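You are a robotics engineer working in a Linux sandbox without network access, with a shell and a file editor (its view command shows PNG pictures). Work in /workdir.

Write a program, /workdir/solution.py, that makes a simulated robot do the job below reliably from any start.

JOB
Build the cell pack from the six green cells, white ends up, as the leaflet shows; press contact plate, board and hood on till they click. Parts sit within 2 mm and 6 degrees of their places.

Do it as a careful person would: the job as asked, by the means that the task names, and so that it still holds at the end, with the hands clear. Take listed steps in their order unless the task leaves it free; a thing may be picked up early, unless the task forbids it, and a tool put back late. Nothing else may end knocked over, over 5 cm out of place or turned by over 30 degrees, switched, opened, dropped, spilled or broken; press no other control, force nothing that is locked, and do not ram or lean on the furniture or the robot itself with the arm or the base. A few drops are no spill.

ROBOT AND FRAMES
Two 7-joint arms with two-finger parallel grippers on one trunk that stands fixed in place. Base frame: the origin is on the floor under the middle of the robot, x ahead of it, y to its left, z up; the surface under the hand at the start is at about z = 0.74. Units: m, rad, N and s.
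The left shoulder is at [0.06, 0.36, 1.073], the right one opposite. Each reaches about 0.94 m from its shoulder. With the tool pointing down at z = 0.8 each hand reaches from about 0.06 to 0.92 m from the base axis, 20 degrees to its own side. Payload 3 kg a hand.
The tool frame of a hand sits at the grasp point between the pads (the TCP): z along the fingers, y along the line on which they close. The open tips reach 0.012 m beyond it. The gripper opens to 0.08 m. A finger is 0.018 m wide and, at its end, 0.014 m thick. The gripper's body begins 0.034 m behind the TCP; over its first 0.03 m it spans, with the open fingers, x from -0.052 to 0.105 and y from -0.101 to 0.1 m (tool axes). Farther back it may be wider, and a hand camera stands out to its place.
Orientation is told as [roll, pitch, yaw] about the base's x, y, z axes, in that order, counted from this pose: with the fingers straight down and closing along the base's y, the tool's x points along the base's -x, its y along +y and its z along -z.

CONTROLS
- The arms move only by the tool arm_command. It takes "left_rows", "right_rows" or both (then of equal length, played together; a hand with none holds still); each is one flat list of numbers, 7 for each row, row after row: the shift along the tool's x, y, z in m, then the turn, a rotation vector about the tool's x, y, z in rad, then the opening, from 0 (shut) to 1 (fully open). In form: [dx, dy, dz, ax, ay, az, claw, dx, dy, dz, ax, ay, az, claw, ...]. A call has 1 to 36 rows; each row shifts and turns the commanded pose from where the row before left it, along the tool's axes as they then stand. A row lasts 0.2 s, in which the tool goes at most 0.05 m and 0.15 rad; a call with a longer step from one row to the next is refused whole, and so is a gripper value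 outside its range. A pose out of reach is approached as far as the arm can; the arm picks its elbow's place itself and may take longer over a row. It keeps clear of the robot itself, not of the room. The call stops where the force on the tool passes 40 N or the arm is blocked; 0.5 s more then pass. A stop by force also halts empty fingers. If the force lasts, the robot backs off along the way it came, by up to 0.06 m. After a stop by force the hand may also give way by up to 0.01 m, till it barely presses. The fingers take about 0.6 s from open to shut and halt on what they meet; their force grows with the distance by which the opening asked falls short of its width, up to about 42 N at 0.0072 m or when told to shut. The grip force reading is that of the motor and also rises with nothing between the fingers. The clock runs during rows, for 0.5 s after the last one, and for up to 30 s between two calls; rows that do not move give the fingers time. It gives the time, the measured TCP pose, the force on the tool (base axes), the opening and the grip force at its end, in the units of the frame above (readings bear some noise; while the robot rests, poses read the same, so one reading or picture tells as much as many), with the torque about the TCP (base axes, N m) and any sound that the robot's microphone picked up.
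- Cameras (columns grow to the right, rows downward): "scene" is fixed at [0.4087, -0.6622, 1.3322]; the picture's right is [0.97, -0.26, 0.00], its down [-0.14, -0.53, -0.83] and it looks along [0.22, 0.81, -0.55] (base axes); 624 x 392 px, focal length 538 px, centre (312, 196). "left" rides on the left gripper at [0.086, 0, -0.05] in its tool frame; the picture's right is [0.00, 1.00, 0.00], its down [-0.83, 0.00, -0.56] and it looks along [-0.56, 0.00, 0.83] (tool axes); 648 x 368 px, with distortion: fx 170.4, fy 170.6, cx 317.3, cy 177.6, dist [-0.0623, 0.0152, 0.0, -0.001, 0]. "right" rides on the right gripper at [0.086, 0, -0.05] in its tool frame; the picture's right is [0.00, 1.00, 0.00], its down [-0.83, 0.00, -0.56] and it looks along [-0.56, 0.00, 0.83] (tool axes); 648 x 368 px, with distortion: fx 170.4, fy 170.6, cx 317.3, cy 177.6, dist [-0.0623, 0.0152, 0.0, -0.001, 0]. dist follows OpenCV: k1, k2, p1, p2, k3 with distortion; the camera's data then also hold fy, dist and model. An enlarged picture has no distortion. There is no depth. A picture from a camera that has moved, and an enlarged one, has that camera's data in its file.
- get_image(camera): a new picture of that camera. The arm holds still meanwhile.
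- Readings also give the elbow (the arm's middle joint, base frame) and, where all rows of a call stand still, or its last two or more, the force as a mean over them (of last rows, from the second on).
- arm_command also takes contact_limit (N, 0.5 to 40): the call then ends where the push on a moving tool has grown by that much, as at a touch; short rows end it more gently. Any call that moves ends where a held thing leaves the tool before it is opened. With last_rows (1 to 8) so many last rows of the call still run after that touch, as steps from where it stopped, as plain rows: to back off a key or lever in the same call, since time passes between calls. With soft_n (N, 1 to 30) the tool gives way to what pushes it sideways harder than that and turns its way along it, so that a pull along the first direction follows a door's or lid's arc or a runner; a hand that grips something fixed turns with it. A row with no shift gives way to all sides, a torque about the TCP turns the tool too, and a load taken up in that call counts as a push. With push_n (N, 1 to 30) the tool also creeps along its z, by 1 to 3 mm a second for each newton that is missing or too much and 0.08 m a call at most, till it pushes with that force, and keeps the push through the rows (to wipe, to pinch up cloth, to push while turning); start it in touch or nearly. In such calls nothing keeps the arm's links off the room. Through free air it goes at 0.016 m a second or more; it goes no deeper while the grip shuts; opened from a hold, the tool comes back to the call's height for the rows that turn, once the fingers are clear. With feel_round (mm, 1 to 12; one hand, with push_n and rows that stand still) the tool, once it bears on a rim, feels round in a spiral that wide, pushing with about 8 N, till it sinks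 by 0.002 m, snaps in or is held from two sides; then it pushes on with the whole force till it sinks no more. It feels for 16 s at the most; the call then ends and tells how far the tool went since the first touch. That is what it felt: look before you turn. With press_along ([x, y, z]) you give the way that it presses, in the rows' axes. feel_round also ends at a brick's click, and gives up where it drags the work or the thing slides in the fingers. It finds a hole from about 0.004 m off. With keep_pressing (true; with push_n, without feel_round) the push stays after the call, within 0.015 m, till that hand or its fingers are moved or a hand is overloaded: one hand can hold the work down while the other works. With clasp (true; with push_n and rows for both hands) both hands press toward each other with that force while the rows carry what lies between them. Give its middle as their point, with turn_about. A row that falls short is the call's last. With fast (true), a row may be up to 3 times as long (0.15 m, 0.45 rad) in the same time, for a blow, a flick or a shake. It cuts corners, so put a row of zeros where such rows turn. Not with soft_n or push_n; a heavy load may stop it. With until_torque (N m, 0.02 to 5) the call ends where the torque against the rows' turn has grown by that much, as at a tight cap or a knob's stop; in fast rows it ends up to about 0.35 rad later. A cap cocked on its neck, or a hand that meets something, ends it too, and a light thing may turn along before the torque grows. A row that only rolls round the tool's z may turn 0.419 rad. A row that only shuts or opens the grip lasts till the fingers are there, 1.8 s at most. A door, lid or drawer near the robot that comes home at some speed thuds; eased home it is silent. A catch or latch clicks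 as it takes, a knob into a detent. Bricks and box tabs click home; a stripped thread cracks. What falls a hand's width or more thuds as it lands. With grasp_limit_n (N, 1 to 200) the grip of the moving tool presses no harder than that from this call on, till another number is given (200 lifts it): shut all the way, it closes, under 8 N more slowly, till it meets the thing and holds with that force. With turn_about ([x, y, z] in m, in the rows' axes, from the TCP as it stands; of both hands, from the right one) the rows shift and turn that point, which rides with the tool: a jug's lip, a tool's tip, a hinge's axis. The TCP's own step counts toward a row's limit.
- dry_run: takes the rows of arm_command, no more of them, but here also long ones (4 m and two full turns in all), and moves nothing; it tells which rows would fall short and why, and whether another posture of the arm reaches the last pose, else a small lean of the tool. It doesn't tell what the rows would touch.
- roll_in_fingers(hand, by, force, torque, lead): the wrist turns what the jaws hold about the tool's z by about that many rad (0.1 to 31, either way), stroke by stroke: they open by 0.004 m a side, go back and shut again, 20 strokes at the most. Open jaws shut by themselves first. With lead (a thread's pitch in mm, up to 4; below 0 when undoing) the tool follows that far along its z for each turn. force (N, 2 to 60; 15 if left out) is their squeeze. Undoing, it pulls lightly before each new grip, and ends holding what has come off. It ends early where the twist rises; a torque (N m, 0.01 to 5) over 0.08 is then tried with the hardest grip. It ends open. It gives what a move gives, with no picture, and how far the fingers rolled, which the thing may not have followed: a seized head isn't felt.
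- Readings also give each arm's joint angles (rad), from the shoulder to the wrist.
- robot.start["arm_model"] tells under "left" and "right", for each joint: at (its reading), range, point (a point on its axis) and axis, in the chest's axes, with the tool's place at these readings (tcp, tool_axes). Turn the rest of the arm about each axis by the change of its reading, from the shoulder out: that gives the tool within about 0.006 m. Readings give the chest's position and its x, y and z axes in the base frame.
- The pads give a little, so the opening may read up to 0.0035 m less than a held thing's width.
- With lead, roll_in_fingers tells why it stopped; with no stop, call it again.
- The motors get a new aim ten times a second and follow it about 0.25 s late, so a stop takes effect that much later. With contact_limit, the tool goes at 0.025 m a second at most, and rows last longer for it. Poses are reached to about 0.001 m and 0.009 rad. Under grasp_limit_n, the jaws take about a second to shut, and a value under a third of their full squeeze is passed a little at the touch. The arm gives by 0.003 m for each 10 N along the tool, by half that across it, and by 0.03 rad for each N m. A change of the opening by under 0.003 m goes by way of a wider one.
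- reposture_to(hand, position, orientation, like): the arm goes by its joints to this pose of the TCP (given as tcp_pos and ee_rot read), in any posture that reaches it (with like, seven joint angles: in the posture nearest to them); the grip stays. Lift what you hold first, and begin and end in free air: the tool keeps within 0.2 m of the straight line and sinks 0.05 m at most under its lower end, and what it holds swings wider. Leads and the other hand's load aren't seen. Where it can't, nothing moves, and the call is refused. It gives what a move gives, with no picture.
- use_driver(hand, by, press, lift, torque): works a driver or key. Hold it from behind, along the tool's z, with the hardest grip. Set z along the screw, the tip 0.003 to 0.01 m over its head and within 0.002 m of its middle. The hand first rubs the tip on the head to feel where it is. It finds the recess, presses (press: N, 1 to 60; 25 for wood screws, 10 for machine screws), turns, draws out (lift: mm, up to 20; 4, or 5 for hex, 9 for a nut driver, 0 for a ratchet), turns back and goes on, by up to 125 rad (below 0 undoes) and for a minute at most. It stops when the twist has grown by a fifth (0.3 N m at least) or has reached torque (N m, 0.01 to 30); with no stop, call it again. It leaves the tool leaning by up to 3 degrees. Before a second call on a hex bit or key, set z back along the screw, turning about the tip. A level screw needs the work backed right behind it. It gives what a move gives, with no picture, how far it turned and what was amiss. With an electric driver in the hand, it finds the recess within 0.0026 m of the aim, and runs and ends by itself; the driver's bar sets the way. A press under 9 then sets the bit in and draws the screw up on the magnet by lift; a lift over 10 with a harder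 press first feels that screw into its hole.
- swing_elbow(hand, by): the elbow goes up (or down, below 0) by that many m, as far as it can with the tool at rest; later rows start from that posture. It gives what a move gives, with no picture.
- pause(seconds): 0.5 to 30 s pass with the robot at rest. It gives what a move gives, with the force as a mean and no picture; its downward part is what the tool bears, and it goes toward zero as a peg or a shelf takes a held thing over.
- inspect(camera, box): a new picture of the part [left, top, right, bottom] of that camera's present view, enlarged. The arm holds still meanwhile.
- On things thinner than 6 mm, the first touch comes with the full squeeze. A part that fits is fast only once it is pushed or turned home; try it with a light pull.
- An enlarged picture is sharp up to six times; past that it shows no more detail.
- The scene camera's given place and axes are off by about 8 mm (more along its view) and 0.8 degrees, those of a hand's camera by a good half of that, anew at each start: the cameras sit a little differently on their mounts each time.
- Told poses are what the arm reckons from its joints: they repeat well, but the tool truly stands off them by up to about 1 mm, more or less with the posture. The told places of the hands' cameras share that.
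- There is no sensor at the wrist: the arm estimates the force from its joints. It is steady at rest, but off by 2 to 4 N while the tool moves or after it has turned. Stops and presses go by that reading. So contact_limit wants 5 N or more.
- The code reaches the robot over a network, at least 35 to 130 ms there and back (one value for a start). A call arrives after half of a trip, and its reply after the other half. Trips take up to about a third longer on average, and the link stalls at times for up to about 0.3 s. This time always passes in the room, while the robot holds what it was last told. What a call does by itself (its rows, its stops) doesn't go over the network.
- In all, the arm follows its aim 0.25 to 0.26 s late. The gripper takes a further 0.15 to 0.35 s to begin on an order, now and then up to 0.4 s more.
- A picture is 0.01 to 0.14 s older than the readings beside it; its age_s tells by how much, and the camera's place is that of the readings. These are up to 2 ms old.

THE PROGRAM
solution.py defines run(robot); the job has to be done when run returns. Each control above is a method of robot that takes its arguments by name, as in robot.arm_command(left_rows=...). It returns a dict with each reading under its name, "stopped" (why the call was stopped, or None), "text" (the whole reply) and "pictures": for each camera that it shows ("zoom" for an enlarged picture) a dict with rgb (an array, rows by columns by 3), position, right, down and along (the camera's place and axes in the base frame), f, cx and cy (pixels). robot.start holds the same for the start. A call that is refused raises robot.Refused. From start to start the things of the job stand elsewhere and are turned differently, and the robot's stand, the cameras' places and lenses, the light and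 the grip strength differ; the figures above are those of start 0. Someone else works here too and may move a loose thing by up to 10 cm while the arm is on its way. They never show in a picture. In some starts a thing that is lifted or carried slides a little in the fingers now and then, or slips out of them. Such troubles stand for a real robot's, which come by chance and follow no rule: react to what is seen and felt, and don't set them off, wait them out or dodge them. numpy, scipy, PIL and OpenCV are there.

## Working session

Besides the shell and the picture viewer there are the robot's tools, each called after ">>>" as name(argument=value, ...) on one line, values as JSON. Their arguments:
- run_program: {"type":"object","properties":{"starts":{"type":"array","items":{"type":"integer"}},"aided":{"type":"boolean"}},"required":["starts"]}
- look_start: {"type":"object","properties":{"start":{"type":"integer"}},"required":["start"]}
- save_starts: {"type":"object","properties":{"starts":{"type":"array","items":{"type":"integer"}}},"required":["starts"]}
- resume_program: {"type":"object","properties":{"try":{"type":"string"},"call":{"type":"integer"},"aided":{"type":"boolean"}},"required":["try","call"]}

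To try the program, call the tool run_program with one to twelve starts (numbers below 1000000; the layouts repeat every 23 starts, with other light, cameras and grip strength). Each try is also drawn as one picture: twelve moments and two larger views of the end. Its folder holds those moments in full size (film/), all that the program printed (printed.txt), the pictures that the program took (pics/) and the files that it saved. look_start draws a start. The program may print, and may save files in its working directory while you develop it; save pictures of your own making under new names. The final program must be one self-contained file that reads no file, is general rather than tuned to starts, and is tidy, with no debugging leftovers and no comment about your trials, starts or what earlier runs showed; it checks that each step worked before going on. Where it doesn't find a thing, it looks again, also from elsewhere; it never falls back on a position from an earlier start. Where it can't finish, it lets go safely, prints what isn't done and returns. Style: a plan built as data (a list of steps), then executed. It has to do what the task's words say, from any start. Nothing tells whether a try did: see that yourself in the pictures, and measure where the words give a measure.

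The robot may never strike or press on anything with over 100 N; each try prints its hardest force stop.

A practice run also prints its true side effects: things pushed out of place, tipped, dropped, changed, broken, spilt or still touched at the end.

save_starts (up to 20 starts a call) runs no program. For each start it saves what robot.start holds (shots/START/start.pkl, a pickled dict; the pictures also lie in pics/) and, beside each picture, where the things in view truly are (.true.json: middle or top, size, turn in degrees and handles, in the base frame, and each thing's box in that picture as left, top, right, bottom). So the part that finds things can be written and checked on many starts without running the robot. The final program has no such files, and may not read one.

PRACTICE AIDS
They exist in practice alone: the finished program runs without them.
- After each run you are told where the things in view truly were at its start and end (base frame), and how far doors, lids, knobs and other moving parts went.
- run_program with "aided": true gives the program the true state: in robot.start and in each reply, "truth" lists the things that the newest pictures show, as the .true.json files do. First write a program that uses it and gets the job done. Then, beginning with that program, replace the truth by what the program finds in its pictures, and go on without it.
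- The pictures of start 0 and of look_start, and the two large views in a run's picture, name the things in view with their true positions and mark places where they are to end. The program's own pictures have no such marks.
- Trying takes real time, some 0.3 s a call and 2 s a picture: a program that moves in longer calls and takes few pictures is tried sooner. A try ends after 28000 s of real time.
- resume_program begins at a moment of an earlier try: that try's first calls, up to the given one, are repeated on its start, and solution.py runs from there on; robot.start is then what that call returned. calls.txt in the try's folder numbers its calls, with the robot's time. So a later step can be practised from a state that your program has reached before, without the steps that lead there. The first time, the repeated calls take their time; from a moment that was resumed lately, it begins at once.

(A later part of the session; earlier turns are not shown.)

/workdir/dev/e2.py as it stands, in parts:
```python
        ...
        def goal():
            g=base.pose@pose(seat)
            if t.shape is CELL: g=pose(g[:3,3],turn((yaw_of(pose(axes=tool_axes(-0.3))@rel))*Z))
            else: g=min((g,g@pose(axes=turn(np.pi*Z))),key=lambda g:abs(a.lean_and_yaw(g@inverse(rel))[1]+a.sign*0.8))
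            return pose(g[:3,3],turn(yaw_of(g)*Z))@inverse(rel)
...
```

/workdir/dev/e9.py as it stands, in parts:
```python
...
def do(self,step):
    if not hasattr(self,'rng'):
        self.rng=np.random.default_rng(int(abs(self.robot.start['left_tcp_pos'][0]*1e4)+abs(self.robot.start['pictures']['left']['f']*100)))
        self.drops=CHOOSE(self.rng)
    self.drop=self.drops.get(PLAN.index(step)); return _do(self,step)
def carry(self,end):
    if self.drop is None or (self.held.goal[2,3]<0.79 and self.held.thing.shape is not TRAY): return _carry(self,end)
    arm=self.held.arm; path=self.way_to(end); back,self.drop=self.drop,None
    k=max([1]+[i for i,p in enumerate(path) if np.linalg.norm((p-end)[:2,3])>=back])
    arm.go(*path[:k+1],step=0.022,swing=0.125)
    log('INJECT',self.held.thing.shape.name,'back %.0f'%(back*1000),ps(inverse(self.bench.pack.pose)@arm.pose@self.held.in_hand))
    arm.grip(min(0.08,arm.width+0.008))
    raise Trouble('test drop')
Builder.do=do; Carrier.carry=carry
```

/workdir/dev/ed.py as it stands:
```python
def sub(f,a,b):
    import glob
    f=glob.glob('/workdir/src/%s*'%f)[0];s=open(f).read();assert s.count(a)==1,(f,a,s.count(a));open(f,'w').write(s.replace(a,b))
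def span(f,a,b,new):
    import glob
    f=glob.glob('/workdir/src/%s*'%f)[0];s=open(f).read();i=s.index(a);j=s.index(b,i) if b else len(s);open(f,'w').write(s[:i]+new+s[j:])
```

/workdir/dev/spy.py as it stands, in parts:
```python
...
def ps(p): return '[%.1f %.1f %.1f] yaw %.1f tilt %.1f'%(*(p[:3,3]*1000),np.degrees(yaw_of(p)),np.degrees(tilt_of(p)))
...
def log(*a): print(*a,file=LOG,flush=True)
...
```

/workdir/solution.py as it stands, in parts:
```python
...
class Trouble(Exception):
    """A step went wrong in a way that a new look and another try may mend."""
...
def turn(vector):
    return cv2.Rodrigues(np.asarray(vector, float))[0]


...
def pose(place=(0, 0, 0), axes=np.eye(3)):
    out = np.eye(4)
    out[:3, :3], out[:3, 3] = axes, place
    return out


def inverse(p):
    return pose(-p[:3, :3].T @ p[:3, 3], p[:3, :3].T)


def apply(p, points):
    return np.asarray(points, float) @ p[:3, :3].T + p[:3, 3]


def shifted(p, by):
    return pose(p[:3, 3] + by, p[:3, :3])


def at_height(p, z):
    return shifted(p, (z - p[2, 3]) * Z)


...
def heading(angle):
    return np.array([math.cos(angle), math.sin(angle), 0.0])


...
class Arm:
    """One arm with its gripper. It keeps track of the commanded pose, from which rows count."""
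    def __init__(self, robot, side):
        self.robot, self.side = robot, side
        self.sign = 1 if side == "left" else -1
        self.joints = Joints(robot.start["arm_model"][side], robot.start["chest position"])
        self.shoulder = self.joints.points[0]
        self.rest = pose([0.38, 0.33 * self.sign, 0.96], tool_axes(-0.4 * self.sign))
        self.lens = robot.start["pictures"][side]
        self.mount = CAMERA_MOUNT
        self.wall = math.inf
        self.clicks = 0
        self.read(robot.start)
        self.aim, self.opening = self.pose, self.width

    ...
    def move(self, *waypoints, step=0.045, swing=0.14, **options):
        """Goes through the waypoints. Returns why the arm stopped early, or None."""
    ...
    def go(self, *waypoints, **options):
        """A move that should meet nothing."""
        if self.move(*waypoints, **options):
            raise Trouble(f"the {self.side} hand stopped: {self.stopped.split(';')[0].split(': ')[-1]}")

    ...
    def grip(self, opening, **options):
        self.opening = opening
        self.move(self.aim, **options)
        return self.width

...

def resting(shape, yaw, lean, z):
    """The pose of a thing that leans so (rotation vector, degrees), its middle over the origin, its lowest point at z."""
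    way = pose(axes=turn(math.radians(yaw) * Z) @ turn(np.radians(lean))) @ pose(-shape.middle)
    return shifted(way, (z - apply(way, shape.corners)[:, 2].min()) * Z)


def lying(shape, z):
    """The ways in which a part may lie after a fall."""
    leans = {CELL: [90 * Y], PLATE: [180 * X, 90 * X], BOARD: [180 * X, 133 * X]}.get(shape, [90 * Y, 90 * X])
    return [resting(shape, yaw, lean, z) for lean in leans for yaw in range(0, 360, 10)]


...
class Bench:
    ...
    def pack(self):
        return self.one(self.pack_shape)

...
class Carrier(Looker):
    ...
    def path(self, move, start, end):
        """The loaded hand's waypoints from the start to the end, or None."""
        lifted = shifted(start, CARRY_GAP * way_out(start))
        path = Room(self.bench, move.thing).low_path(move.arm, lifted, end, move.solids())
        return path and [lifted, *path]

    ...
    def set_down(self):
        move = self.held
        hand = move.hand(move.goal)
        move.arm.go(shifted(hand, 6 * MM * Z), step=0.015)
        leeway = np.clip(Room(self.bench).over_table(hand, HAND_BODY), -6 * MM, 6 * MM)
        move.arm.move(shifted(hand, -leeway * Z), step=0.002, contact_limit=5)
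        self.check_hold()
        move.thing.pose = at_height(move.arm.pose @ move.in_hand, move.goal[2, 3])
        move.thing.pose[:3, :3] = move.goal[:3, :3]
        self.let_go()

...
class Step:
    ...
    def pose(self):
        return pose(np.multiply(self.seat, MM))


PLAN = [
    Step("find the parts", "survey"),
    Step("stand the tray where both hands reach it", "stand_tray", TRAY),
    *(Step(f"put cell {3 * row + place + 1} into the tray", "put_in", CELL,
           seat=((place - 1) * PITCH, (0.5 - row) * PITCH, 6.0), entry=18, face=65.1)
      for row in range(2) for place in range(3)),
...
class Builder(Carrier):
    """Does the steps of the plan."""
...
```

>>> run_program(starts=[49,50,51,52,53,54,55,56])

```text
start 49: the program ran to its end; ended at 451 s after 297 calls; force stops 0; side effects: none; picture: runs/023_start49/film.png
truly, at the start (base frame, m): cell tray middle [0.771, 0.114, 0.772], turned -157.0 degrees; green cell middle [0.851, 0.348, 0.773], turned -56.0 degrees; green cell middle [0.585, 0.015, 0.773], turned 109.0 degrees; green cell middle [0.659, 0.223, 0.773], turned -102.0 degrees; green cell middle [0.734, 0.179, 0.773], turned 97.0 degrees; green cell middle [0.594, 0.104, 0.773], turned 62.0 degrees; green cell middle [0.641, 0.151, 0.773], turned -123.0 degrees; contact plate middle [0.709, -0.042, 0.746], turned 135.0 degrees; usb board middle [0.744, -0.025, 0.755], turned -92.0 degrees; case hood middle [0.552, -0.084, 0.78], turned 159.0 degrees; dead cell middle [0.736, 0.372, 0.778], turned -90.0 degrees; battery cover middle [0.75, -0.386, 0.755], turned -90.0 degrees; dead cell middle [0.784, 0.276, 0.778], turned -90.0 degrees; cell stand middle [0.76, 0.3, 0.749], turned -90.0 degrees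; board rest middle [0.81, -0.025, 0.747], turned -90.0 degrees; wide parts rest middle [0.75, -0.47, 0.746], turned -90.0 degrees
truly, at the end (base frame, m): cell tray middle [0.403, 0.006, 0.772], turned -91.0 degrees; green cell middle [0.392, -0.015, 0.779], turned -57.0 degrees; green cell middle [0.414, 0.028, 0.779], turned 108.0 degrees; green cell middle [0.393, 0.028, 0.779], turned -102.0 degrees; green cell middle [0.392, 0.007, 0.779], turned 97.0 degrees; green cell middle [0.413, 0.007, 0.779], turned 55.0 degrees; green cell middle [0.414, -0.015, 0.779], turned -124.0 degrees; contact plate middle [0.403, 0.006, 0.81], turned 90.0 degrees; usb board middle [0.403, 0.006, 0.82], turned -91.0 degrees; case hood middle [0.403, 0.006, 0.786], turned 89.0 degrees; dead cell middle [0.736, 0.372, 0.778], turned -90.0 degrees; battery cover middle [0.75, -0.386, 0.755], turned -90.0 degrees; cell stand middle [0.76, 0.3, 0.749], turned -90.0 degrees; dead cell middle [0.784, 0.276, 0.778], turned -90.0 degrees; circuit board middle [0.75, -0.47, 0.755], turned -90.0 degrees; wide parts rest middle [0.75, -0.47, 0.746], turned -90.0 degrees
The cell pack is built.

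start 50: the program ran to its end; ended at 414 s after 275 calls; force stops 0; side effects: none; picture: runs/023_start50/film.png
truly, at the start (base frame, m): cell tray middle [0.759, 0.022, 0.772], turned -23.0 degrees; green cell middle [0.759, 0.133, 0.773], turned 3.0 degrees; green cell middle [0.592, -0.026, 0.773], turned 9.0 degrees; green cell middle [0.599, 0.122, 0.773], turned 142.0 degrees; green cell middle [0.731, 0.374, 0.773], turned -40.0 degrees; green cell middle [0.562, 0.08, 0.773], turned -129.0 degrees; green cell middle [0.511, 0.167, 0.773], turned 33.0 degrees; contact plate middle [0.659, -0.077, 0.746], turned -100.0 degrees; usb board middle [0.669, 0.027, 0.746], turned 118.0 degrees; case hood middle [0.691, -0.287, 0.78], turned -123.0 degrees; board rest middle [0.76, -0.075, 0.747], turned -90.0 degrees; dead cell middle [0.686, 0.322, 0.778], turned -90.0 degrees; dead cell middle [0.734, 0.226, 0.778], turned -90.0 degrees; cell stand middle [0.71, 0.25, 0.749], turned -90.0 degrees; leaflet middle [0.929, 0.06, 0.873], turned -90.0 degrees; battery cover middle [0.7, -0.436, 0.755], turned -90.0 degrees
truly, at the end (base frame, m): cell tray middle [0.425, 0.007, 0.772], turned -89.0 degrees; green cell middle [0.414, 0.007, 0.779], turned 4.0 degrees; green cell middle [0.436, 0.007, 0.779], turned 15.0 degrees; green cell middle [0.413, 0.028, 0.779], turned 146.0 degrees; green cell middle [0.414, -0.015, 0.779], turned -38.0 degrees; green cell middle [0.435, 0.028, 0.779], turned -123.0 degrees; green cell middle [0.436, -0.014, 0.779], turned 34.0 degrees; contact plate middle [0.425, 0.007, 0.81], turned -89.0 degrees; usb board middle [0.425, 0.007, 0.82], turned 91.0 degrees; case hood middle [0.425,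 0.007, 0.786], turned -89.0 degrees; dead cell middle [0.686, 0.322, 0.778], turned -90.0 degrees; battery cover middle [0.7, -0.436, 0.755], turned -90.0 degrees; cell stand middle [0.71, 0.25, 0.749], turned -90.0 degrees; dead cell middle [0.734, 0.226, 0.778], turned -90.0 degrees; wide parts rest middle [0.7, -0.52, 0.746], turned -90.0 degrees; circuit board middle [0.7, -0.52, 0.755], turned -90.0 degrees
The cell pack is built.

start 51: the program ran to its end; ended at 563 s after 365 calls; force stops 0; side effects: none; picture: runs/023_start51/film.png
truly, at the start (base frame, m): cell tray middle [0.692, 0.094, 0.772], turned -84.0 degrees; green cell middle [0.539, 0.323, 0.773], turned 35.0 degrees; green cell middle [0.848, 0.352, 0.773], turned -88.0 degrees; green cell middle [0.903, 0.288, 0.773], turned 162.0 degrees; green cell middle [0.585, 0.32, 0.773], turned 15.0 degrees; green cell middle [0.618, 0.108, 0.773], turned -127.0 degrees; green cell middle [0.495, 0.201, 0.773], turned -116.0 degrees; contact plate middle [0.589, -0.157, 0.746], turned -162.0 degrees; usb board middle [0.554, -0.011, 0.746], turned 43.0 degrees; case hood middle [0.677, -0.046, 0.78], turned -95.0 degrees; dead cell middle [0.686, 0.372, 0.778], turned -90.0 degrees; dead cell middle [0.734, 0.276, 0.778], turned -90.0 degrees; cell stand middle [0.71, 0.3, 0.749], turned -90.0 degrees; board rest middle [0.76, -0.025, 0.747], turned -90.0 degrees
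truly, at the end (base frame, m): cell tray middle [0.451, 0.04, 0.772], turned -89.0 degrees; green cell middle [0.462, 0.018, 0.779], turned 35.0 degrees; green cell middle [0.44, 0.039, 0.779], turned -86.0 degrees; green cell middle [0.44, 0.018, 0.779], turned -51.0 degrees; green cell middle [0.44, 0.061, 0.779], turned 16.0 degrees; green cell middle [0.461, 0.039, 0.779], turned -121.0 degrees; green cell middle [0.461, 0.061, 0.779], turned -119.0 degrees; contact plate middle [0.451, 0.04, 0.81], turned -89.0 degrees; usb board middle [0.451, 0.04, 0.82], turned -89.0 degrees; case hood middle [0.451, 0.04, 0.786], turned -89.0 degrees; dead cell middle [0.686, 0.372, 0.778], turned -90.0 degrees; battery cover middle [0.7, -0.386, 0.755], turned -90.0 degrees; cell stand middle [0.71, 0.3, 0.749], turned -90.0 degrees; dead cell middle [0.734, 0.276, 0.778], turned -90.0 degrees; circuit board middle [0.7, -0.47, 0.755], turned -90.0 degrees; wide parts rest middle [0.7, -0.47, 0.746], turned -90.0 degrees
put cell 6 into the tray: the left hand stopped: the held thing left the tool
The cell pack is built.

start 52: the program ran to its end; ended at 500 s after 327 calls; force stops 0; side effects: none; picture: runs/023_start52/film.png
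truly, at the start (base frame, m): cell tray middle [0.601, 0.297, 0.772], turned 78.0 degrees; green cell middle [0.679, 0.137, 0.773], turned 150.0 degrees; green cell middle [0.617, 0.082, 0.773], turned -61.0 degrees; green cell middle [0.664, 0.095, 0.773], turned -147.0 degrees; green cell middle [0.744, 0.167, 0.773], turned 142.0 degrees; green cell middle [0.717, 0.087, 0.773], turned 65.0 degrees; green cell middle [0.849, 0.352, 0.773], turned -53.0 degrees; contact plate middle [0.546, 0.076, 0.746], turned 128.0 degrees; usb board middle [0.765, -0.136, 0.746], turned 179.0 degrees; case hood middle [0.666, -0.156, 0.78], turned 15.0 degrees; dead cell middle [0.736, 0.372, 0.778], turned -90.0 degrees; cell stand middle [0.76, 0.3, 0.749], turned -90.0 degrees; dead cell middle [0.784, 0.276, 0.778], turned -90.0 degrees
truly, at the end (base frame, m): cell tray middle [0.46, -0.012, 0.772], turned 91.0 degrees; green cell middle [0.472, -0.033, 0.779], turned 151.0 degrees; green cell middle [0.471, 0.009, 0.779], turned -61.0 degrees; green cell middle [0.471, -0.012, 0.779], turned -177.0 degrees; green cell middle [0.45, -0.013, 0.779], turned 143.0 degrees; green cell middle [0.449, 0.009, 0.779], turned 66.0 degrees; green cell middle [0.45, -0.034, 0.779], turned -52.0 degrees; contact plate middle [0.46, -0.012, 0.81], turned -88.0 degrees; usb board middle [0.46, -0.012, 0.82], turned 92.0 degrees; case hood middle [0.46, -0.012, 0.786], turned 91.0 degrees; dead cell middle [0.736, 0.372, 0.778], turned -90.0 degrees; battery cover middle [0.75, -0.386, 0.755], turned -90.0 degrees; cell stand middle [0.76, 0.3, 0.749], turned -90.0 degrees; dead cell middle [0.784, 0.276, 0.778], turned -90.0 degrees; circuit board middle [0.75, -0.47, 0.755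], turned -90.0 degrees; wide parts rest middle [0.75, -0.47, 0.746], turned -90.0 degrees
press the board on: the right hand stopped: the held thing left the tool
The cell pack is built.

start 53: the program ran to its end; ended at 871 s after 562 calls; force stops 0; side effects: none; picture: runs/023_start53/film.png
truly, at the start (base frame, m): cell tray middle [0.746, 0.063, 0.772], turned -12.0 degrees; green cell middle [0.661, 0.031, 0.773], turned -53.0 degrees; green cell middle [0.8, -0.112, 0.773], turned -131.0 degrees; green cell middle [0.891, 0.102, 0.773], turned -26.0 degrees; green cell middle [0.658, 0.135, 0.773], turned -47.0 degrees; green cell middle [0.937, 0.324, 0.773], turned -1.0 degrees; green cell middle [0.82, 0.095, 0.773], turned -108.0 degrees; contact plate middle [0.705, -0.057, 0.746], turned -89.0 degrees; usb board middle [0.711, -0.03, 0.759], turned -105.0 degrees; case hood middle [0.762, -0.195, 0.78], turned -24.0 degrees; dead cell middle [0.786, 0.322, 0.778], turned -90.0 degrees; dead cell middle [0.834, 0.226, 0.778], turned -90.0 degrees; cell stand middle [0.81, 0.25, 0.749], turned -90.0 degrees
truly, at the end (base frame, m): cell tray middle [0.485, -0.002, 0.772], turned -86.0 degrees; green cell middle [0.475, -0.025, 0.779], turned 133.0 degrees; green cell middle [0.495, -0.002, 0.779], turned -127.0 degrees; green cell middle [0.473, 0.019, 0.779], turned -38.0 degrees; green cell middle [0.494, 0.02, 0.779], turned -41.0 degrees; green cell middle [0.474, -0.003, 0.779], turned 4.0 degrees; green cell middle [0.497, -0.023, 0.779], turned -104.0 degrees; contact plate middle [0.485, -0.002, 0.81], turned -86.0 degrees; usb board middle [0.485, -0.002, 0.82], turned -86.0 degrees; case hood middle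 [0.485, -0.002, 0.786], turned 94.0 degrees; dead cell middle [0.786, 0.322, 0.778], turned -90.0 degrees
stand the tray where both hands reach it: the tray is not where it was
put cell 1 into the tray: the left hand stopped: the held thing left the tool
put cell 1 into the tray: the right hand stopped: the held thing left the tool
put cell 4 into the tray: the left hand stopped: the held thing left the tool
put cell 6 into the tray: the cell is not where it was
put cell 6 into the tray: the left hand stopped: the held thing left the tool
The cell pack is built.

start 54: the program ran to its end; ended at 505 s after 335 calls; force stops 0; side effects: none; picture: runs/023_start54/film.png
truly, at the start (base frame, m): cell tray middle [0.678, 0.008, 0.772], turned 116.0 degrees; green cell middle [0.621, 0.113, 0.773], turned -61.0 degrees; green cell middle [0.621, 0.236, 0.773], turned -33.0 degrees; green cell middle [0.784, 0.037, 0.773], turned 4.0 degrees; green cell middle [0.674, 0.164, 0.773], turned -164.0 degrees; green cell middle [0.81, 0.382, 0.773], turned -127.0 degrees; green cell middle [0.849, 0.311, 0.773], turned 122.0 degrees; contact plate middle [0.844, -0.213, 0.746], turned -62.0 degrees; usb board middle [0.739, -0.08, 0.749], turned 90.0 degrees; case hood middle [0.729, -0.248, 0.78], turned 163.0 degrees; dead cell middle [0.736, 0.322, 0.778], turned -90.0 degrees; dead cell middle [0.784, 0.226, 0.778], turned -90.0 degrees; cell stand middle [0.76, 0.25, 0.749], turned -90.0 degrees; board rest middle [0.728, -0.137, 0.747], turned -97.0 degrees
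truly, at the end (base frame, m): cell tray middle [0.482, -0.001, 0.772], turned 90.0 degrees; green cell middle [0.493, 0.021, 0.779], turned -61.0 degrees; green cell middle [0.492, -0.022, 0.779], turned -34.0 degrees; green cell middle [0.471, 0.021, 0.779], turned 3.0 degrees; green cell middle [0.493, 0.0, 0.779], turned -165.0 degrees; green cell middle [0.471, -0.022, 0.779], turned -127.0 degrees; green cell middle [0.471, -0.001, 0.779], turned 121.0 degrees; contact plate middle [0.482, -0.001, 0.81], turned 90.0 degrees; usb board middle [0.482, -0.001, 0.82], turned 90.0 degrees; case hood middle [0.482, -0.001, 0.786], turned -90.0 degrees; dead cell middle [0.736, 0.322, 0.778], turned -90.0 degrees; battery cover middle [0.75, -0.436, 0.755], turned -90.0 degrees; cell stand middle [0.76, 0.25, 0.749], turned -90.0 degrees
The cell pack is built.

start 55: the program ran to its end; ended at 467 s after 304 calls; force stops 0; side effects: none; picture: runs/023_start55/film.png
truly, at the start (base frame, m): cell tray middle [0.793, -0.116, 0.772], turned 162.0 degrees; green cell middle [0.764, 0.208, 0.773], turned -139.0 degrees; green cell middle [0.719, 0.17, 0.773], turned 15.0 degrees; green cell middle [0.731, 0.47, 0.773], turned 29.0 degrees; green cell middle [0.874, 0.425, 0.773], turned -83.0 degrees; green cell middle [0.756, 0.114, 0.773], turned -159.0 degrees; green cell middle [0.646, 0.26, 0.773], turned 19.0 degrees; contact plate middle [0.69, -0.115, 0.746], turned -121.0 degrees; usb board middle [0.669, 0.018, 0.746], turned 21.0 degrees; case hood middle [0.638, 0.178, 0.78], turned 11.0 degrees; dead cell middle [0.736, 0.422, 0.778], turned -90.0 degrees; battery cover middle [0.75, -0.336, 0.755], turned -90.0 degrees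; dead cell middle [0.784, 0.326, 0.778], turned -90.0 degrees; cell stand middle [0.76, 0.35, 0.749], turned -90.0 degrees; board rest middle [0.81, 0.025, 0.747], turned -90.0 degrees; wide parts rest middle [0.75, -0.42, 0.746], turned -90.0 degrees
truly, at the end (base frame, m): cell tray middle [0.481, -0.001, 0.772], turned 90.0 degrees; green cell middle [0.471, 0.021, 0.779], turned -139.0 degrees; green cell middle [0.492, 0.021, 0.779], turned 14.0 degrees; green cell middle [0.471, -0.001, 0.779], turned 75.0 degrees; green cell middle [0.47, -0.022, 0.779], turned -82.0 degrees; green cell middle [0.492, -0.001, 0.779], turned -161.0 degrees; green cell middle [0.492, -0.022, 0.779], turned 19.0 degrees; contact plate middle [0.481, -0.001, 0.81], turned -91.0 degrees; usb board middle [0.481, -0.001, 0.82], turned 89.0 degrees; case hood middle [0.481, -0.001, 0.786], turned 89.0 degrees; dead cell middle [0.736, 0.422, 0.778], turned -90.0 degrees; battery cover middle [0.75, -0.336, 0.755], turned -90.0 degrees; cell stand middle [0.76, 0.35, 0.749], turned -90.0 degrees; circuit board middle [0.75, -0.42, 0.755], turned -90.0 degrees; wide parts rest middle [0.75, -0.42, 0.746], turned -90.0 degrees; dead cell middle [0.784, 0.326, 0.778], turned -90.0 degrees
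The cell pack is built.

start 56: the program ran to its end; ended at 624 s after 408 calls; force stops 0; side effects: none; picture: runs/023_start56/film.png
truly, at the start (base frame, m): cell tray middle [0.702, -0.143, 0.772], turned 78.0 degrees; green cell middle [0.72, 0.121, 0.773], turned -95.0 degrees; green cell middle [0.631, 0.332, 0.773], turned 146.0 degrees; green cell middle [0.678, 0.112, 0.773], turned -129.0 degrees; green cell middle [0.844, 0.376, 0.773], turned 26.0 degrees; green cell middle [0.639, 0.162, 0.773], turned -176.0 degrees; green cell middle [0.791, 0.427, 0.773], turned 116.0 degrees; contact plate middle [0.571, 0.137, 0.746], turned -71.0 degrees; usb board middle [0.671, 0.019, 0.746], turned 15.0 degrees; case hood middle [0.558, 0.037, 0.78], turned 93.0 degrees; dead cell middle [0.686, 0.372, 0.778], turned -90.0 degrees; dead cell middle [0.734, 0.276, 0.778], turned -90.0 degrees; cell stand middle [0.71, 0.3, 0.749], turned -90.0 degrees; board rest middle [0.76, -0.025, 0.747], turned -90.0 degrees; leaflet middle [0.929, 0.11, 0.873], turned -90.0 degrees
truly, at the end (base frame, m): cell tray middle [0.408, 0.033, 0.772], turned 89.0 degrees; green cell middle [0.419, 0.012, 0.779], turned -101.0 degrees; green cell middle [0.398, 0.055, 0.779], turned 146.0 degrees; green cell middle [0.419, 0.033, 0.779], turned -130.0 degrees; green cell middle [0.398, 0.012, 0.779], turned 26.0 degrees; green cell middle [0.419, 0.054, 0.779], turned -176.0 degrees; green cell middle [0.398, 0.033, 0.779], turned 122.0 degrees; contact plate middle [0.408, 0.033, 0.81], turned -91.0 degrees; usb board middle [0.408, 0.033, 0.82], turned 89.0 degrees; case hood middle [0.408, 0.033, 0.786], turned 90.0 degrees; dead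 cell middle [0.686, 0.372, 0.778], turned -90.0 degrees; battery cover middle [0.7, -0.386, 0.755], turned -90.0 degrees; cell stand middle [0.71, 0.3, 0.749], turned -90.0 degrees; dead cell middle [0.734, 0.276, 0.778], turned -90.0 degrees; circuit board middle [0.7, -0.47, 0.755], turned -90.0 degrees; wide parts rest middle [0.7, -0.47, 0.746], turned -90.0 degrees
stand the tray where both hands reach it: the tray is not where it was
put cell 3 into the tray: the left hand stopped: the held thing left the tool
put cell 4 into the tray: the left hand stopped: the held thing left the tool
put cell 4 into the tray: a hood nearby seems to have moved
The cell pack is built.
```

```bash
cd /workdir; grep -c 'sight hidden' runs/023_start*/log.txt | tr '\n' ' '; echo; grep -h '^sight' runs/023_start*/log.txt | awk '{k=$2; n=$NF; if(!(k in m)||n<m[k])m[k]=n; s=$(NF-1); if(!(k in q)||s<q[k])q[k]=s} END{for(k in m)print k,m[k],q[k]}'; grep -h '^REL hood' runs/023_start*/log.txt; grep -v '^  #\|^size\|^groove\|^REL\|^DOWN' runs/023_start53/log.txt | awk '/^STEP put cell 6/{f=1} /^STEP press the contact/{f=0} f' | cut -c1-180
```

```text
runs/023_start49/log.txt:0 runs/023_start50/log.txt:0 runs/023_start51/log.txt:0 runs/023_start52/log.txt:0 runs/023_start53/log.txt:1 runs/023_start54/log.txt:0 runs/023_start55/log.txt:0 runs/023_start56/log.txt:0 
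board 145 0.79
cell 100 0.87
hidden cell hidden
pack 126 0.74
hood 253 0.84
contact 240 0.97
tray 131 0.04
REL hood [-0.1 0.7 0.0] yaw -0.2 tilt 0.3 0.97 True
REL hood [-0.3 0.6 0.0] yaw 0.1 tilt 0.4 0.97 True
REL hood [-0.2 0.4 0.3] yaw -0.2 tilt 0.1 0.95 True
REL hood [-1.0 0.1 -0.1] yaw -0.0 tilt 0.3 0.97 True
REL hood [-1.0 0.8 0.2] yaw 0.2 tilt 0.1 0.96 True
REL hood [0.0 -0.1 -0.1] yaw -0.3 tilt 0.3 0.95 True
REL hood [-0.6 0.2 -0.3] yaw 0.0 tilt 0.2 0.98 True
REL hood [-0.2 -0.0 0.3] yaw -0.2 tilt 0.1 0.95 True
STEP put cell 6 into the tray 0
examine cell [503.2 18.0 773.8] yaw 4.8 tilt 113.6 -> [563.7 22.5 747.9] yaw 3.6 tilt 66.4 0.98
plan cell left 31 18.2 from [637.7 85.4 756.5] yaw 0.0 tilt 40.0 to [622.1 80.4 785.6] yaw 0.0 tilt 50.0 cost 1.51 gap 24.8
plan cell left 44 18.2 from [647.2 98.5 756.5] yaw 30.0 tilt 40.0 to [622.1 80.4 798.6] yaw -0.0 tilt 50.0 cost 1.25 gap 30.0
plan cell left 44 18.2 from [657.2 88.5 756.5] yaw 30.0 tilt 40.0 to [622.1 80.4 798.6] yaw -0.0 tilt 50.0 cost 1.29 gap 28.7
plan cell left 31 18.2 from [523.8 20.0 765.3] yaw 3.6 tilt 3.6 to [639.2 86.0 756.1] yaw -150.0 tilt 20.0 cost 0.63 gap 6.5
sight hidden cell
held cell [41.2 0.1 -14.7] yaw -179.7 tilt 70.0 -> [41.1 0.1 -13.9] yaw 180.0 tilt 71.1 1.0
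examine cell [601.9 64.3 756.1] yaw 30.0 tilt 90.0 -> [601.2 66.5 756.1] yaw 29.5 tilt 90.0 0.39
TROUBLE the cell is not where it was
STEP put cell 6 into the tray 1
found cell [600.4 64.1 749.1] yaw 29.8 tilt 90.0 0.92
examine cell [600.4 64.1 749.1] yaw 29.8 tilt 90.0 -> [601.4 64.1 749.1] yaw 30.0 tilt 90.0 1.0
plan cell left 44 18.2 from [652.1 93.3 756.5] yaw 30.0 tilt 40.0 to [622.1 80.4 798.6] yaw -0.0 tilt 50.0 cost 1.27 gap 30.0
sight cell [601.0 64.1 749.1] yaw 29.8 tilt 90.0 d [-0.34 -0.02] -0.18 1.0 102
TROUBLE the left hand stopped: the held thing left the tool
STEP put cell 6 into the tray 2
found cell [588.7 58.0 749.1] yaw 30.5 tilt 90.0 0.95
examine cell [588.7 58.0 749.1] yaw 30.5 tilt 90.0 -> [589.5 57.7 749.1] yaw 30.4 tilt 90.0 0.99
plan cell left 44 18.2 from [640.0 87.4 756.5] yaw 30.4 tilt 40.0 to [622.1 80.4 798.6] yaw 0.0 tilt 50.0 cost 1.24 gap 28.3
sight cell [589.3 57.8 749.1] yaw 30.3 tilt 90.0 d [-0.21  0.15] -0.12 1.0 102
held cell [-40.3 0.2 -43.7] yaw -0.4 tilt 49.9 -> [-40.2 0.2 -43.6] yaw -0.0 tilt 50.6 0.78
plan cell left 53.7 18.2 from [629.6 81.6 805.7] yaw 0.0 tilt 0.0 to [473.2 -23.2 888.3] yaw 3.4 tilt 0.0 cost 0.00 gap 30.0
sight cell [628.9 81.5 740.0] yaw 0.0 tilt 0.0 d [-0.74 -0.15] 0.00 0.96 134
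held cell [-0.0 0.2 -65.9] yaw 0.4 tilt 0.4 -> [0.1 1.0 -65.6] yaw 0.4 tilt 0.9 0.8
sight pack [482.5 -1.3 739.6] yaw -86.7 tilt 0.0 d [-0.14 -0.11] -0.07 0.94 336
```

```bash
cd /workdir && python3 - <<'E'
import sys; sys.path.insert(0,'dev')
from ed import *
sub('70','''        move.thing.pose = at_height(move.arm.pose @ move.in_hand, move.goal[2, 3])
        move.thing.pose[:3, :3] = move.goal[:3, :3]
''','''        where = pose((move.arm.pose @ move.in_hand)[:3, 3], move.goal[:3, :3])
        move.thing.pose = lowered(move.thing.shape, where, self.bench.level)
''')
span('40','def resting(','def lying(','''def lowered(shape, where, z):
    """The pose shifted so that the thing's lowest point is at this height."""
    return shifted(where, (z - apply(where, shape.corners)[:, 2].min()) * Z)


def resting(shape, yaw, lean, z):
    """The pose of a thing that rests at this height over the origin and leans so (rotation vector in degrees)."""
    return lowered(shape, pose(axes=turn(math.radians(yaw) * Z) @ turn(np.radians(lean))) @ pose(-shape.middle), z)


''')
E
cat > dev/e10.py <<'E'
# development only: lets chosen parts fall from right over the pack
_settle=Arm.settle; _do=Builder.do; B=[None]
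def do(self,step):
    if not hasattr(self,'rng'):
        self.rng=r=np.random.default_rng(int(abs(self.robot.start['left_tcp_pos'][0]*1e4)+abs(self.robot.start['pictures']['left']['f']*100)))
        self.drops={int(r.integers(2,8)),*map(int,r.choice([8,9,10],2,replace=False))}
    B[0]=self; self.drop=PLAN.index(step) in self.drops; return _do(self,step)
def settle(arm,goal,*a,**k):
    b=B[0]
    if not (b.drop and b.held): return _settle(arm,goal,*a,**k)
    b.drop=False; off=b.rng.choice([0,0.003,0.007,0.014])*heading(b.rng.uniform(0,7))
    arm.go(*[shifted(arm.aim,off)]*2)
    log('INJECT',b.held.thing.shape.name,ps(inverse(b.bench.pack.pose)@arm.pose@b.held.in_hand),(off*1000).round(0))
    arm.grip(min(0.08,arm.width+0.008))
    raise Trouble('test drop')
Builder.do=do; Arm.settle=settle
E
cat src/[0-9]*.py dev/spy.py dev/e10.py dev/e8.py > solution.py; cat dev/e8.py
```

```text
_run=run
def run(robot):
    robot=Spy(robot); t=time.time()
    try: _run(robot)
    except Exception:
        import traceback; log('CRASH',traceback.format_exc()); raise
    log('END calls',robot.n,'real %.0f'%(time.time()-t),'cpu %.0f'%time.process_time(),'MB',__import__('resource').getrusage(0).ru_maxrss//1024)
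```

>>> run_program(starts=[3,4,6,8,9,13])

```text
start 3: the program ran to its end; ended at 1093 s after 656 calls; force stops 0; side effects: none; picture: runs/024_start3/film.png
truly, at the start (base frame, m): cell tray middle [0.771, 0.114, 0.772], turned -157.0 degrees; green cell middle [0.851, 0.348, 0.773], turned -56.0 degrees; green cell middle [0.585, 0.015, 0.773], turned 109.0 degrees; green cell middle [0.659, 0.223, 0.773], turned -102.0 degrees; green cell middle [0.734, 0.179, 0.773], turned 97.0 degrees; green cell middle [0.594, 0.104, 0.773], turned 62.0 degrees; green cell middle [0.641, 0.151, 0.773], turned -123.0 degrees; contact plate middle [0.709, -0.042, 0.746], turned 135.0 degrees; usb board middle [0.744, -0.025, 0.755], turned -92.0 degrees; case hood middle [0.552, -0.084, 0.78], turned 159.0 degrees; battery cover middle [0.75, -0.386, 0.755], turned -90.0 degrees; dead cell middle [0.736, 0.372, 0.778], turned -90.0 degrees; wide parts rest middle [0.75, -0.47, 0.746], turned -90.0 degrees; circuit board middle [0.75, -0.47, 0.755], turned -90.0 degrees; board rest middle [0.81, -0.025, 0.747], turned -90.0 degrees; dead cell middle [0.784, 0.276, 0.778], turned -90.0 degrees
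truly, at the end (base frame, m): cell tray middle [0.4, 0.006, 0.772], turned -89.0 degrees; green cell middle [0.39, -0.015, 0.779], turned 15.0 degrees; green cell middle [0.41, 0.028, 0.779], turned 109.0 degrees; green cell middle [0.389, 0.028, 0.779], turned -100.0 degrees; green cell middle [0.389, 0.006, 0.779], turned 170.0 degrees; green cell middle [0.41, 0.007, 0.779], turned 63.0 degrees; green cell middle [0.411, -0.015, 0.779], turned -123.0 degrees; contact plate middle [0.4, 0.006, 0.81], turned 91.0 degrees; usb board middle [0.4, 0.006, 0.82], turned -89.0 degrees; case hood middle [0.4, 0.006, 0.786], turned -89.0 degrees; dead cell middle [0.736, 0.372, 0.778], turned -90.0 degrees; battery cover middle [0.75, -0.386, 0.755], turned -90.0 degrees; cell stand middle [0.76, 0.3, 0.749], turned -90.0 degrees; dead cell middle [0.784, 0.276, 0.778], turned -90.0 degrees; circuit board middle [0.75, -0.47, 0.755], turned -90.0 degrees; wide parts rest middle [0.75, -0.47, 0.746], turned -90.0 degrees
put cell 5 into the tray: test drop
put cell 5 into the tray: the left hand stopped: the held thing left the tool
put cell 5 into the tray: the right hand stopped: the held thing left the tool
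put cell 5 into the tray: the right hand stopped: the held thing left the tool
press the contact plate on: a board nearby seems to have moved
press the board on: the board is not where it was
press the board on: the right hand stopped: the held thing left the tool
press the board on: test drop
press the hood on: test drop
The cell pack is built.

start 4: the program ran to its end; ended at 1316 s after 860 calls; force stops 0; side effects: none; picture: runs/024_start4/film.png
truly, at the start (base frame, m): cell tray middle [0.759, 0.022, 0.772], turned -23.0 degrees; green cell middle [0.759, 0.133, 0.773], turned 3.0 degrees; green cell middle [0.592, -0.026, 0.773], turned 9.0 degrees; green cell middle [0.599, 0.122, 0.773], turned 142.0 degrees; green cell middle [0.731, 0.374, 0.773], turned -40.0 degrees; green cell middle [0.562, 0.08, 0.773], turned -129.0 degrees; green cell middle [0.511, 0.167, 0.773], turned 33.0 degrees; contact plate middle [0.659, -0.077, 0.746], turned -100.0 degrees; usb board middle [0.669, 0.027, 0.746], turned 118.0 degrees; case hood middle [0.691, -0.287, 0.78], turned -123.0 degrees; dead cell middle [0.686, 0.322, 0.778], turned -90.0 degrees; cell stand middle [0.71, 0.25, 0.749], turned -90.0 degrees; board rest middle [0.76, -0.075, 0.747], turned -90.0 degrees; dead cell middle [0.734, 0.226, 0.778], turned -90.0 degrees
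truly, at the end (base frame, m): cell tray middle [0.444, -0.02, 0.772], turned -89.0 degrees; green cell middle [0.434, -0.042, 0.779], turned 76.0 degrees; green cell middle [0.455, 0.001, 0.779], turned 10.0 degrees; green cell middle [0.434, 0.001, 0.779], turned 143.0 degrees; green cell middle [0.433, -0.021, 0.779], turned -38.0 degrees; green cell middle [0.455, -0.02, 0.779], turned -129.0 degrees; green cell middle [0.456, -0.042, 0.779], turned 34.0 degrees; contact plate middle [0.444, -0.02, 0.81], turned -90.0 degrees; usb board middle [0.444, -0.02, 0.82], turned 90.0 degrees; case hood middle [0.606, -0.1, 0.78], turned 90.0 degrees; dead cell middle [0.686, 0.322, 0.778], turned -90.0 degrees; battery cover middle [0.7, -0.436, 0.755], turned -90.0 degrees; cell stand middle [0.71, 0.25, 0.749], turned -90.0 degrees; dead cell middle [0.734, 0.226, 0.778], turned -90.0 degrees; wide parts rest middle [0.7, -0.52, 0.746], turned -90.0 degrees; circuit board middle [0.7, -0.52, 0.755], turned -90.0 degrees
put cell 5 into the tray: test drop
put cell 6 into the tray: the left arm has no free way
press the contact plate on: test drop
press the hood on: test drop
press the hood on: the hood doesn't go into its place
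press the hood on: the hood is not where it was
press the hood on: the hood doesn't go into its place
press the hood on: the hood doesn't go into its place
press the hood on: the hood doesn't go into its place
press the hood on: the hood is not where it was
press the hood on: the hood doesn't go into its place
press the hood on: the hood doesn't go into its place
press the hood on: the hood doesn't go into its place
Not done: press the hood on

start 6: the program ran to its end; ended at 723 s after 443 calls; force stops 0; side effects: none; picture: runs/024_start6/film.png
truly, at the start (base frame, m): cell tray middle [0.601, 0.297, 0.772], turned 78.0 degrees; green cell middle [0.679, 0.137, 0.773], turned 150.0 degrees; green cell middle [0.617, 0.082, 0.773], turned -61.0 degrees; green cell middle [0.664, 0.095, 0.773], turned -147.0 degrees; green cell middle [0.744, 0.168, 0.773], turned 142.0 degrees; green cell middle [0.717, 0.087, 0.773], turned 65.0 degrees; green cell middle [0.849, 0.353, 0.773], turned -53.0 degrees; contact plate middle [0.546, 0.076, 0.746], turned 128.0 degrees; usb board middle [0.765, -0.136, 0.746], turned 179.0 degrees; case hood middle [0.666, -0.156, 0.78], turned 15.0 degrees; dead cell middle [0.736, 0.372, 0.778], turned -90.0 degrees; dead cell middle [0.784, 0.276, 0.778], turned -90.0 degrees; cell stand middle [0.76, 0.3, 0.749], turned -90.0 degrees
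truly, at the end (base frame, m): cell tray middle [0.484, 0.006, 0.772], turned 76.0 degrees; green cell middle [0.489, -0.018, 0.779], turned 136.0 degrees; green cell middle [0.5, 0.024, 0.779], turned -75.0 degrees; green cell middle [0.494, 0.003, 0.779], turned 168.0 degrees; green cell middle [0.474, 0.008, 0.779], turned 141.0 degrees; green cell middle [0.479, 0.029, 0.779], turned 95.0 degrees; green cell middle [0.468, -0.013, 0.779], turned -52.0 degrees; contact plate middle [0.484, 0.006, 0.81], turned -104.0 degrees; usb board middle [0.484, 0.006, 0.82], turned 76.0 degrees; case hood middle [0.484, 0.006, 0.786], turned 76.0 degrees; dead cell middle [0.736, 0.372, 0.778], turned -90.0 degrees; battery cover middle [0.75, -0.386, 0.755], turned -90.0 degrees; cell stand middle [0.76, 0.3, 0.749], turned -90.0 degrees; dead cell middle [0.784, 0.276, 0.778], turned -90.0 degrees; circuit board middle [0.75, -0.47, 0.755], turned -90.0 degrees; wide parts rest middle [0.75, -0.47, 0.746], turned -90.0 degrees
put cell 4 into the tray: test drop
put cell 4 into the tray: the pack is not where it was
put cell 4 into the tray: no pack is in sight
press the contact plate on: test drop
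press the board on: test drop
The cell pack is built.

start 8: the program ran to its end; ended at 993 s after 638 calls; force stops 0; side effects: none; picture: runs/024_start8/film.png
truly, at the start (base frame, m): cell tray middle [0.678, 0.008, 0.772], turned 116.0 degrees; green cell middle [0.621, 0.113, 0.773], turned -61.0 degrees; green cell middle [0.621, 0.236, 0.773], turned -33.0 degrees; green cell middle [0.784, 0.037, 0.773], turned 4.0 degrees; green cell middle [0.674, 0.164, 0.773], turned -164.0 degrees; green cell middle [0.81, 0.382, 0.773], turned -127.0 degrees; green cell middle [0.849, 0.311, 0.773], turned 122.0 degrees; contact plate middle [0.844, -0.213, 0.746], turned -62.0 degrees; usb board middle [0.739, -0.08, 0.749], turned 90.0 degrees; case hood middle [0.729, -0.248, 0.78], turned 163.0 degrees; board rest middle [0.728, -0.137, 0.747], turned -97.0 degrees; dead cell middle [0.736, 0.322, 0.778], turned -90.0 degrees; dead cell middle [0.784, 0.226, 0.778], turned -90.0 degrees; cell stand middle [0.76, 0.25, 0.749], turned -90.0 degrees; battery cover middle [0.75, -0.436, 0.755], turned -90.0 degrees; leaflet middle [0.979, 0.06, 0.873], turned -90.0 degrees
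truly, at the end (base frame, m): cell tray middle [0.483, -0.005, 0.772], turned 86.0 degrees; green cell middle [0.496, 0.016, 0.779], turned -64.0 degrees; green cell middle [0.493, -0.006, 0.779], turned -38.0 degrees; green cell middle [0.492, -0.027, 0.779], turned -1.0 degrees; green cell middle [0.471, -0.026, 0.779], turned -146.0 degrees; green cell middle [0.473, -0.004, 0.779], turned -129.0 degrees; green cell middle [0.474, 0.018, 0.779], turned 119.0 degrees; contact plate middle [0.483, -0.005, 0.81], turned 86.0 degrees; usb board middle [0.483, -0.005, 0.82], turned 87.0 degrees; case hood middle [0.483, -0.005, 0.786], turned -94.0 degrees; dead cell middle [0.736, 0.322, 0.778], turned -90.0 degrees; battery cover middle [0.75, -0.436, 0.755], turned -90.0 degrees; cell stand middle [0.76, 0.25, 0.749], turned -90.0 degrees
stand the tray where both hands reach it: the left hand stopped: the held thing left the tool
put cell 2 into the tray: test drop
put cell 4 into the tray: the left hand stopped: the held thing left the tool
put cell 5 into the tray: the left hand stopped: the held thing left the tool
put cell 6 into the tray: the left hand stopped: the held thing left the tool
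press the contact plate on: test drop
press the board on: a hood nearby seems to have moved
press the board on: test drop
press the board on: the board doesn't go home
The cell pack is built.

start 9: the program ran to its end; ended at 881 s after 467 calls; force stops 0; side effects: none; picture: runs/024_start9/film.png
truly, at the start (base frame, m): cell tray middle [0.793, -0.116, 0.772], turned 162.0 degrees; green cell middle [0.764, 0.208, 0.773], turned -139.0 degrees; green cell middle [0.719, 0.17, 0.773], turned 15.0 degrees; green cell middle [0.731, 0.47, 0.773], turned 29.0 degrees; green cell middle [0.874, 0.425, 0.773], turned -83.0 degrees; green cell middle [0.756, 0.114, 0.773], turned -159.0 degrees; green cell middle [0.646, 0.26, 0.773], turned 19.0 degrees; contact plate middle [0.69, -0.115, 0.746], turned -121.0 degrees; usb board middle [0.669, 0.018, 0.746], turned 21.0 degrees; case hood middle [0.638, 0.178, 0.78], turned 11.0 degrees; dead cell middle [0.736, 0.422, 0.778], turned -90.0 degrees; dead cell middle [0.784, 0.326, 0.778], turned -90.0 degrees; cell stand middle [0.76, 0.35, 0.749], turned -90.0 degrees; board rest middle [0.81, 0.025, 0.747], turned -90.0 degrees; battery cover middle [0.75, -0.336, 0.755], turned -90.0 degrees; wide parts rest middle [0.75, -0.42, 0.746], turned -90.0 degrees
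truly, at the end (base frame, m): cell tray middle [0.477, 0.004, 0.772], turned 90.0 degrees; green cell middle [0.487, -0.017, 0.779], turned -140.0 degrees; green cell middle [0.487, 0.025, 0.779], turned 11.0 degrees; green cell middle [0.466, 0.026, 0.779], turned 74.0 degrees; green cell middle [0.466, 0.004, 0.779], turned -82.0 degrees; green cell middle [0.487, 0.004, 0.779], turned -159.0 degrees; green cell middle [0.466, -0.017, 0.779], turned 62.0 degrees; contact plate middle [0.477, 0.004, 0.811], turned -91.0 degrees; usb board middle [0.669, 0.018, 0.746], turned 21.0 degrees; case hood middle [0.638, 0.178, 0.78], turned 11.0 degrees; dead cell middle [0.736, 0.422, 0.778], turned -90.0 degrees; battery cover middle [0.75, -0.336, 0.755], turned -90.0 degrees; circuit board middle [0.75, -0.42, 0.755], turned -90.0 degrees; cell stand middle [0.76, 0.35, 0.749], turned -90.0 degrees; wide parts rest middle [0.75, -0.42, 0.746], turned -90.0 degrees; dead cell middle [0.784, 0.326, 0.778], turned -90.0 degrees
stand the tray where both hands reach it: the tray is not where it was
put cell 3 into the tray: test drop
put cell 6 into the tray: the left hand stopped: the held thing left the tool
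press the contact plate on: test drop
press the contact plate on: no pack is in sight
press the contact plate on: no loose contact plate is in sight
press the contact plate on: no loose contact plate is in sight
press the contact plate on: no pack is in sight
press the contact plate on: no pack is in sight
press the contact plate on: no loose contact plate is in sight
press the contact plate on: no loose contact plate is in sight
press the contact plate on: no pack is in sight
press the contact plate on: no pack is in sight
Not done: press the contact plate on
Not done: press the board on
Not done: press the hood on

start 13: the program ran to its end; ended at 550 s after 413 calls; force stops 0; side effects: none; picture: runs/024_start13/film.png
truly, at the start (base frame, m): cell tray middle [0.676, -0.169, 0.772], turned -85.0 degrees; green cell middle [0.641, 0.059, 0.773], turned 84.0 degrees; green cell middle [0.696, 0.195, 0.773], turned -15.0 degrees; green cell middle [0.738, 0.175, 0.773], turned 16.0 degrees; green cell middle [0.616, 0.411, 0.773], turned -2.0 degrees; green cell middle [0.762, 0.538, 0.773], turned -69.0 degrees; green cell middle [0.51, 0.227, 0.773], turned -102.0 degrees; contact plate middle [0.611, 0.152, 0.746], turned 123.0 degrees; usb board middle [0.661, -0.016, 0.746], turned 146.0 degrees; case hood middle [0.754, -0.082, 0.78], turned -178.0 degrees; battery cover middle [0.7, -0.336, 0.755], turned -90.0 degrees; dead cell middle [0.686, 0.422, 0.778], turned -90.0 degrees; circuit board middle [0.7, -0.42, 0.755], turned -90.0 degrees; wide parts rest middle [0.7, -0.42, 0.746], turned -90.0 degrees; dead cell middle [0.734, 0.326, 0.778], turned -90.0 degrees; cell stand middle [0.71, 0.35, 0.749], turned -90.0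 degrees
truly, at the end (base frame, m): cell tray middle [0.486, 0.0, 0.772], turned -91.0 degrees; green cell middle [0.497, 0.021, 0.779], turned 83.0 degrees; green cell middle [0.497, -0.021, 0.779], turned -16.0 degrees; green cell middle [0.333, 0.299, 0.749], turned 124.0 degrees; green cell middle [0.475, 0.022, 0.779], turned -3.0 degrees; green cell middle [0.475, 0.0, 0.779], turned -144.0 degrees; green cell middle [0.497, 0.0, 0.779], turned -102.0 degrees; contact plate middle [0.611, 0.152, 0.746], turned 123.0 degrees; usb board middle [0.661, -0.016, 0.746], turned 146.0 degrees; case hood middle [0.754, -0.082, 0.78], turned -178.0 degrees; dead cell middle [0.686, 0.422, 0.778], turned -90.0 degrees; battery cover middle [0.7, -0.336, 0.755], turned -90.0 degrees; cell stand middle [0.71, 0.35, 0.749], turned -90.0 degrees; circuit board middle [0.7, -0.42, 0.755], turned -90.0 degrees; wide parts rest middle [0.7, -0.42, 0.746], turned -90.0 degrees; dead cell middle [0.734, 0.326, 0.778], turned -90.0 degrees
put cell 2 into the tray: a cell nearby seems to have moved
put cell 4 into the tray: test drop
put cell 6 into the tray: the cell lies the other way round
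put cell 6 into the tray: the left arm has no free way
put cell 6 into the tray: the left arm has no free way
put cell 6 into the tray: the left arm has no free way
put cell 6 into the tray: the left arm has no free way
put cell 6 into the tray: the left arm has no free way
put cell 6 into the tray: the left arm has no free way
put cell 6 into the tray: the left arm has no free way
put cell 6 into the tray: the left arm has no free way
put cell 6 into the tray: the left arm has no free way
Not done: put cell 6 into the tray
Not done: press the contact plate on
Not done: press the board on
Not done: press the hood on
```

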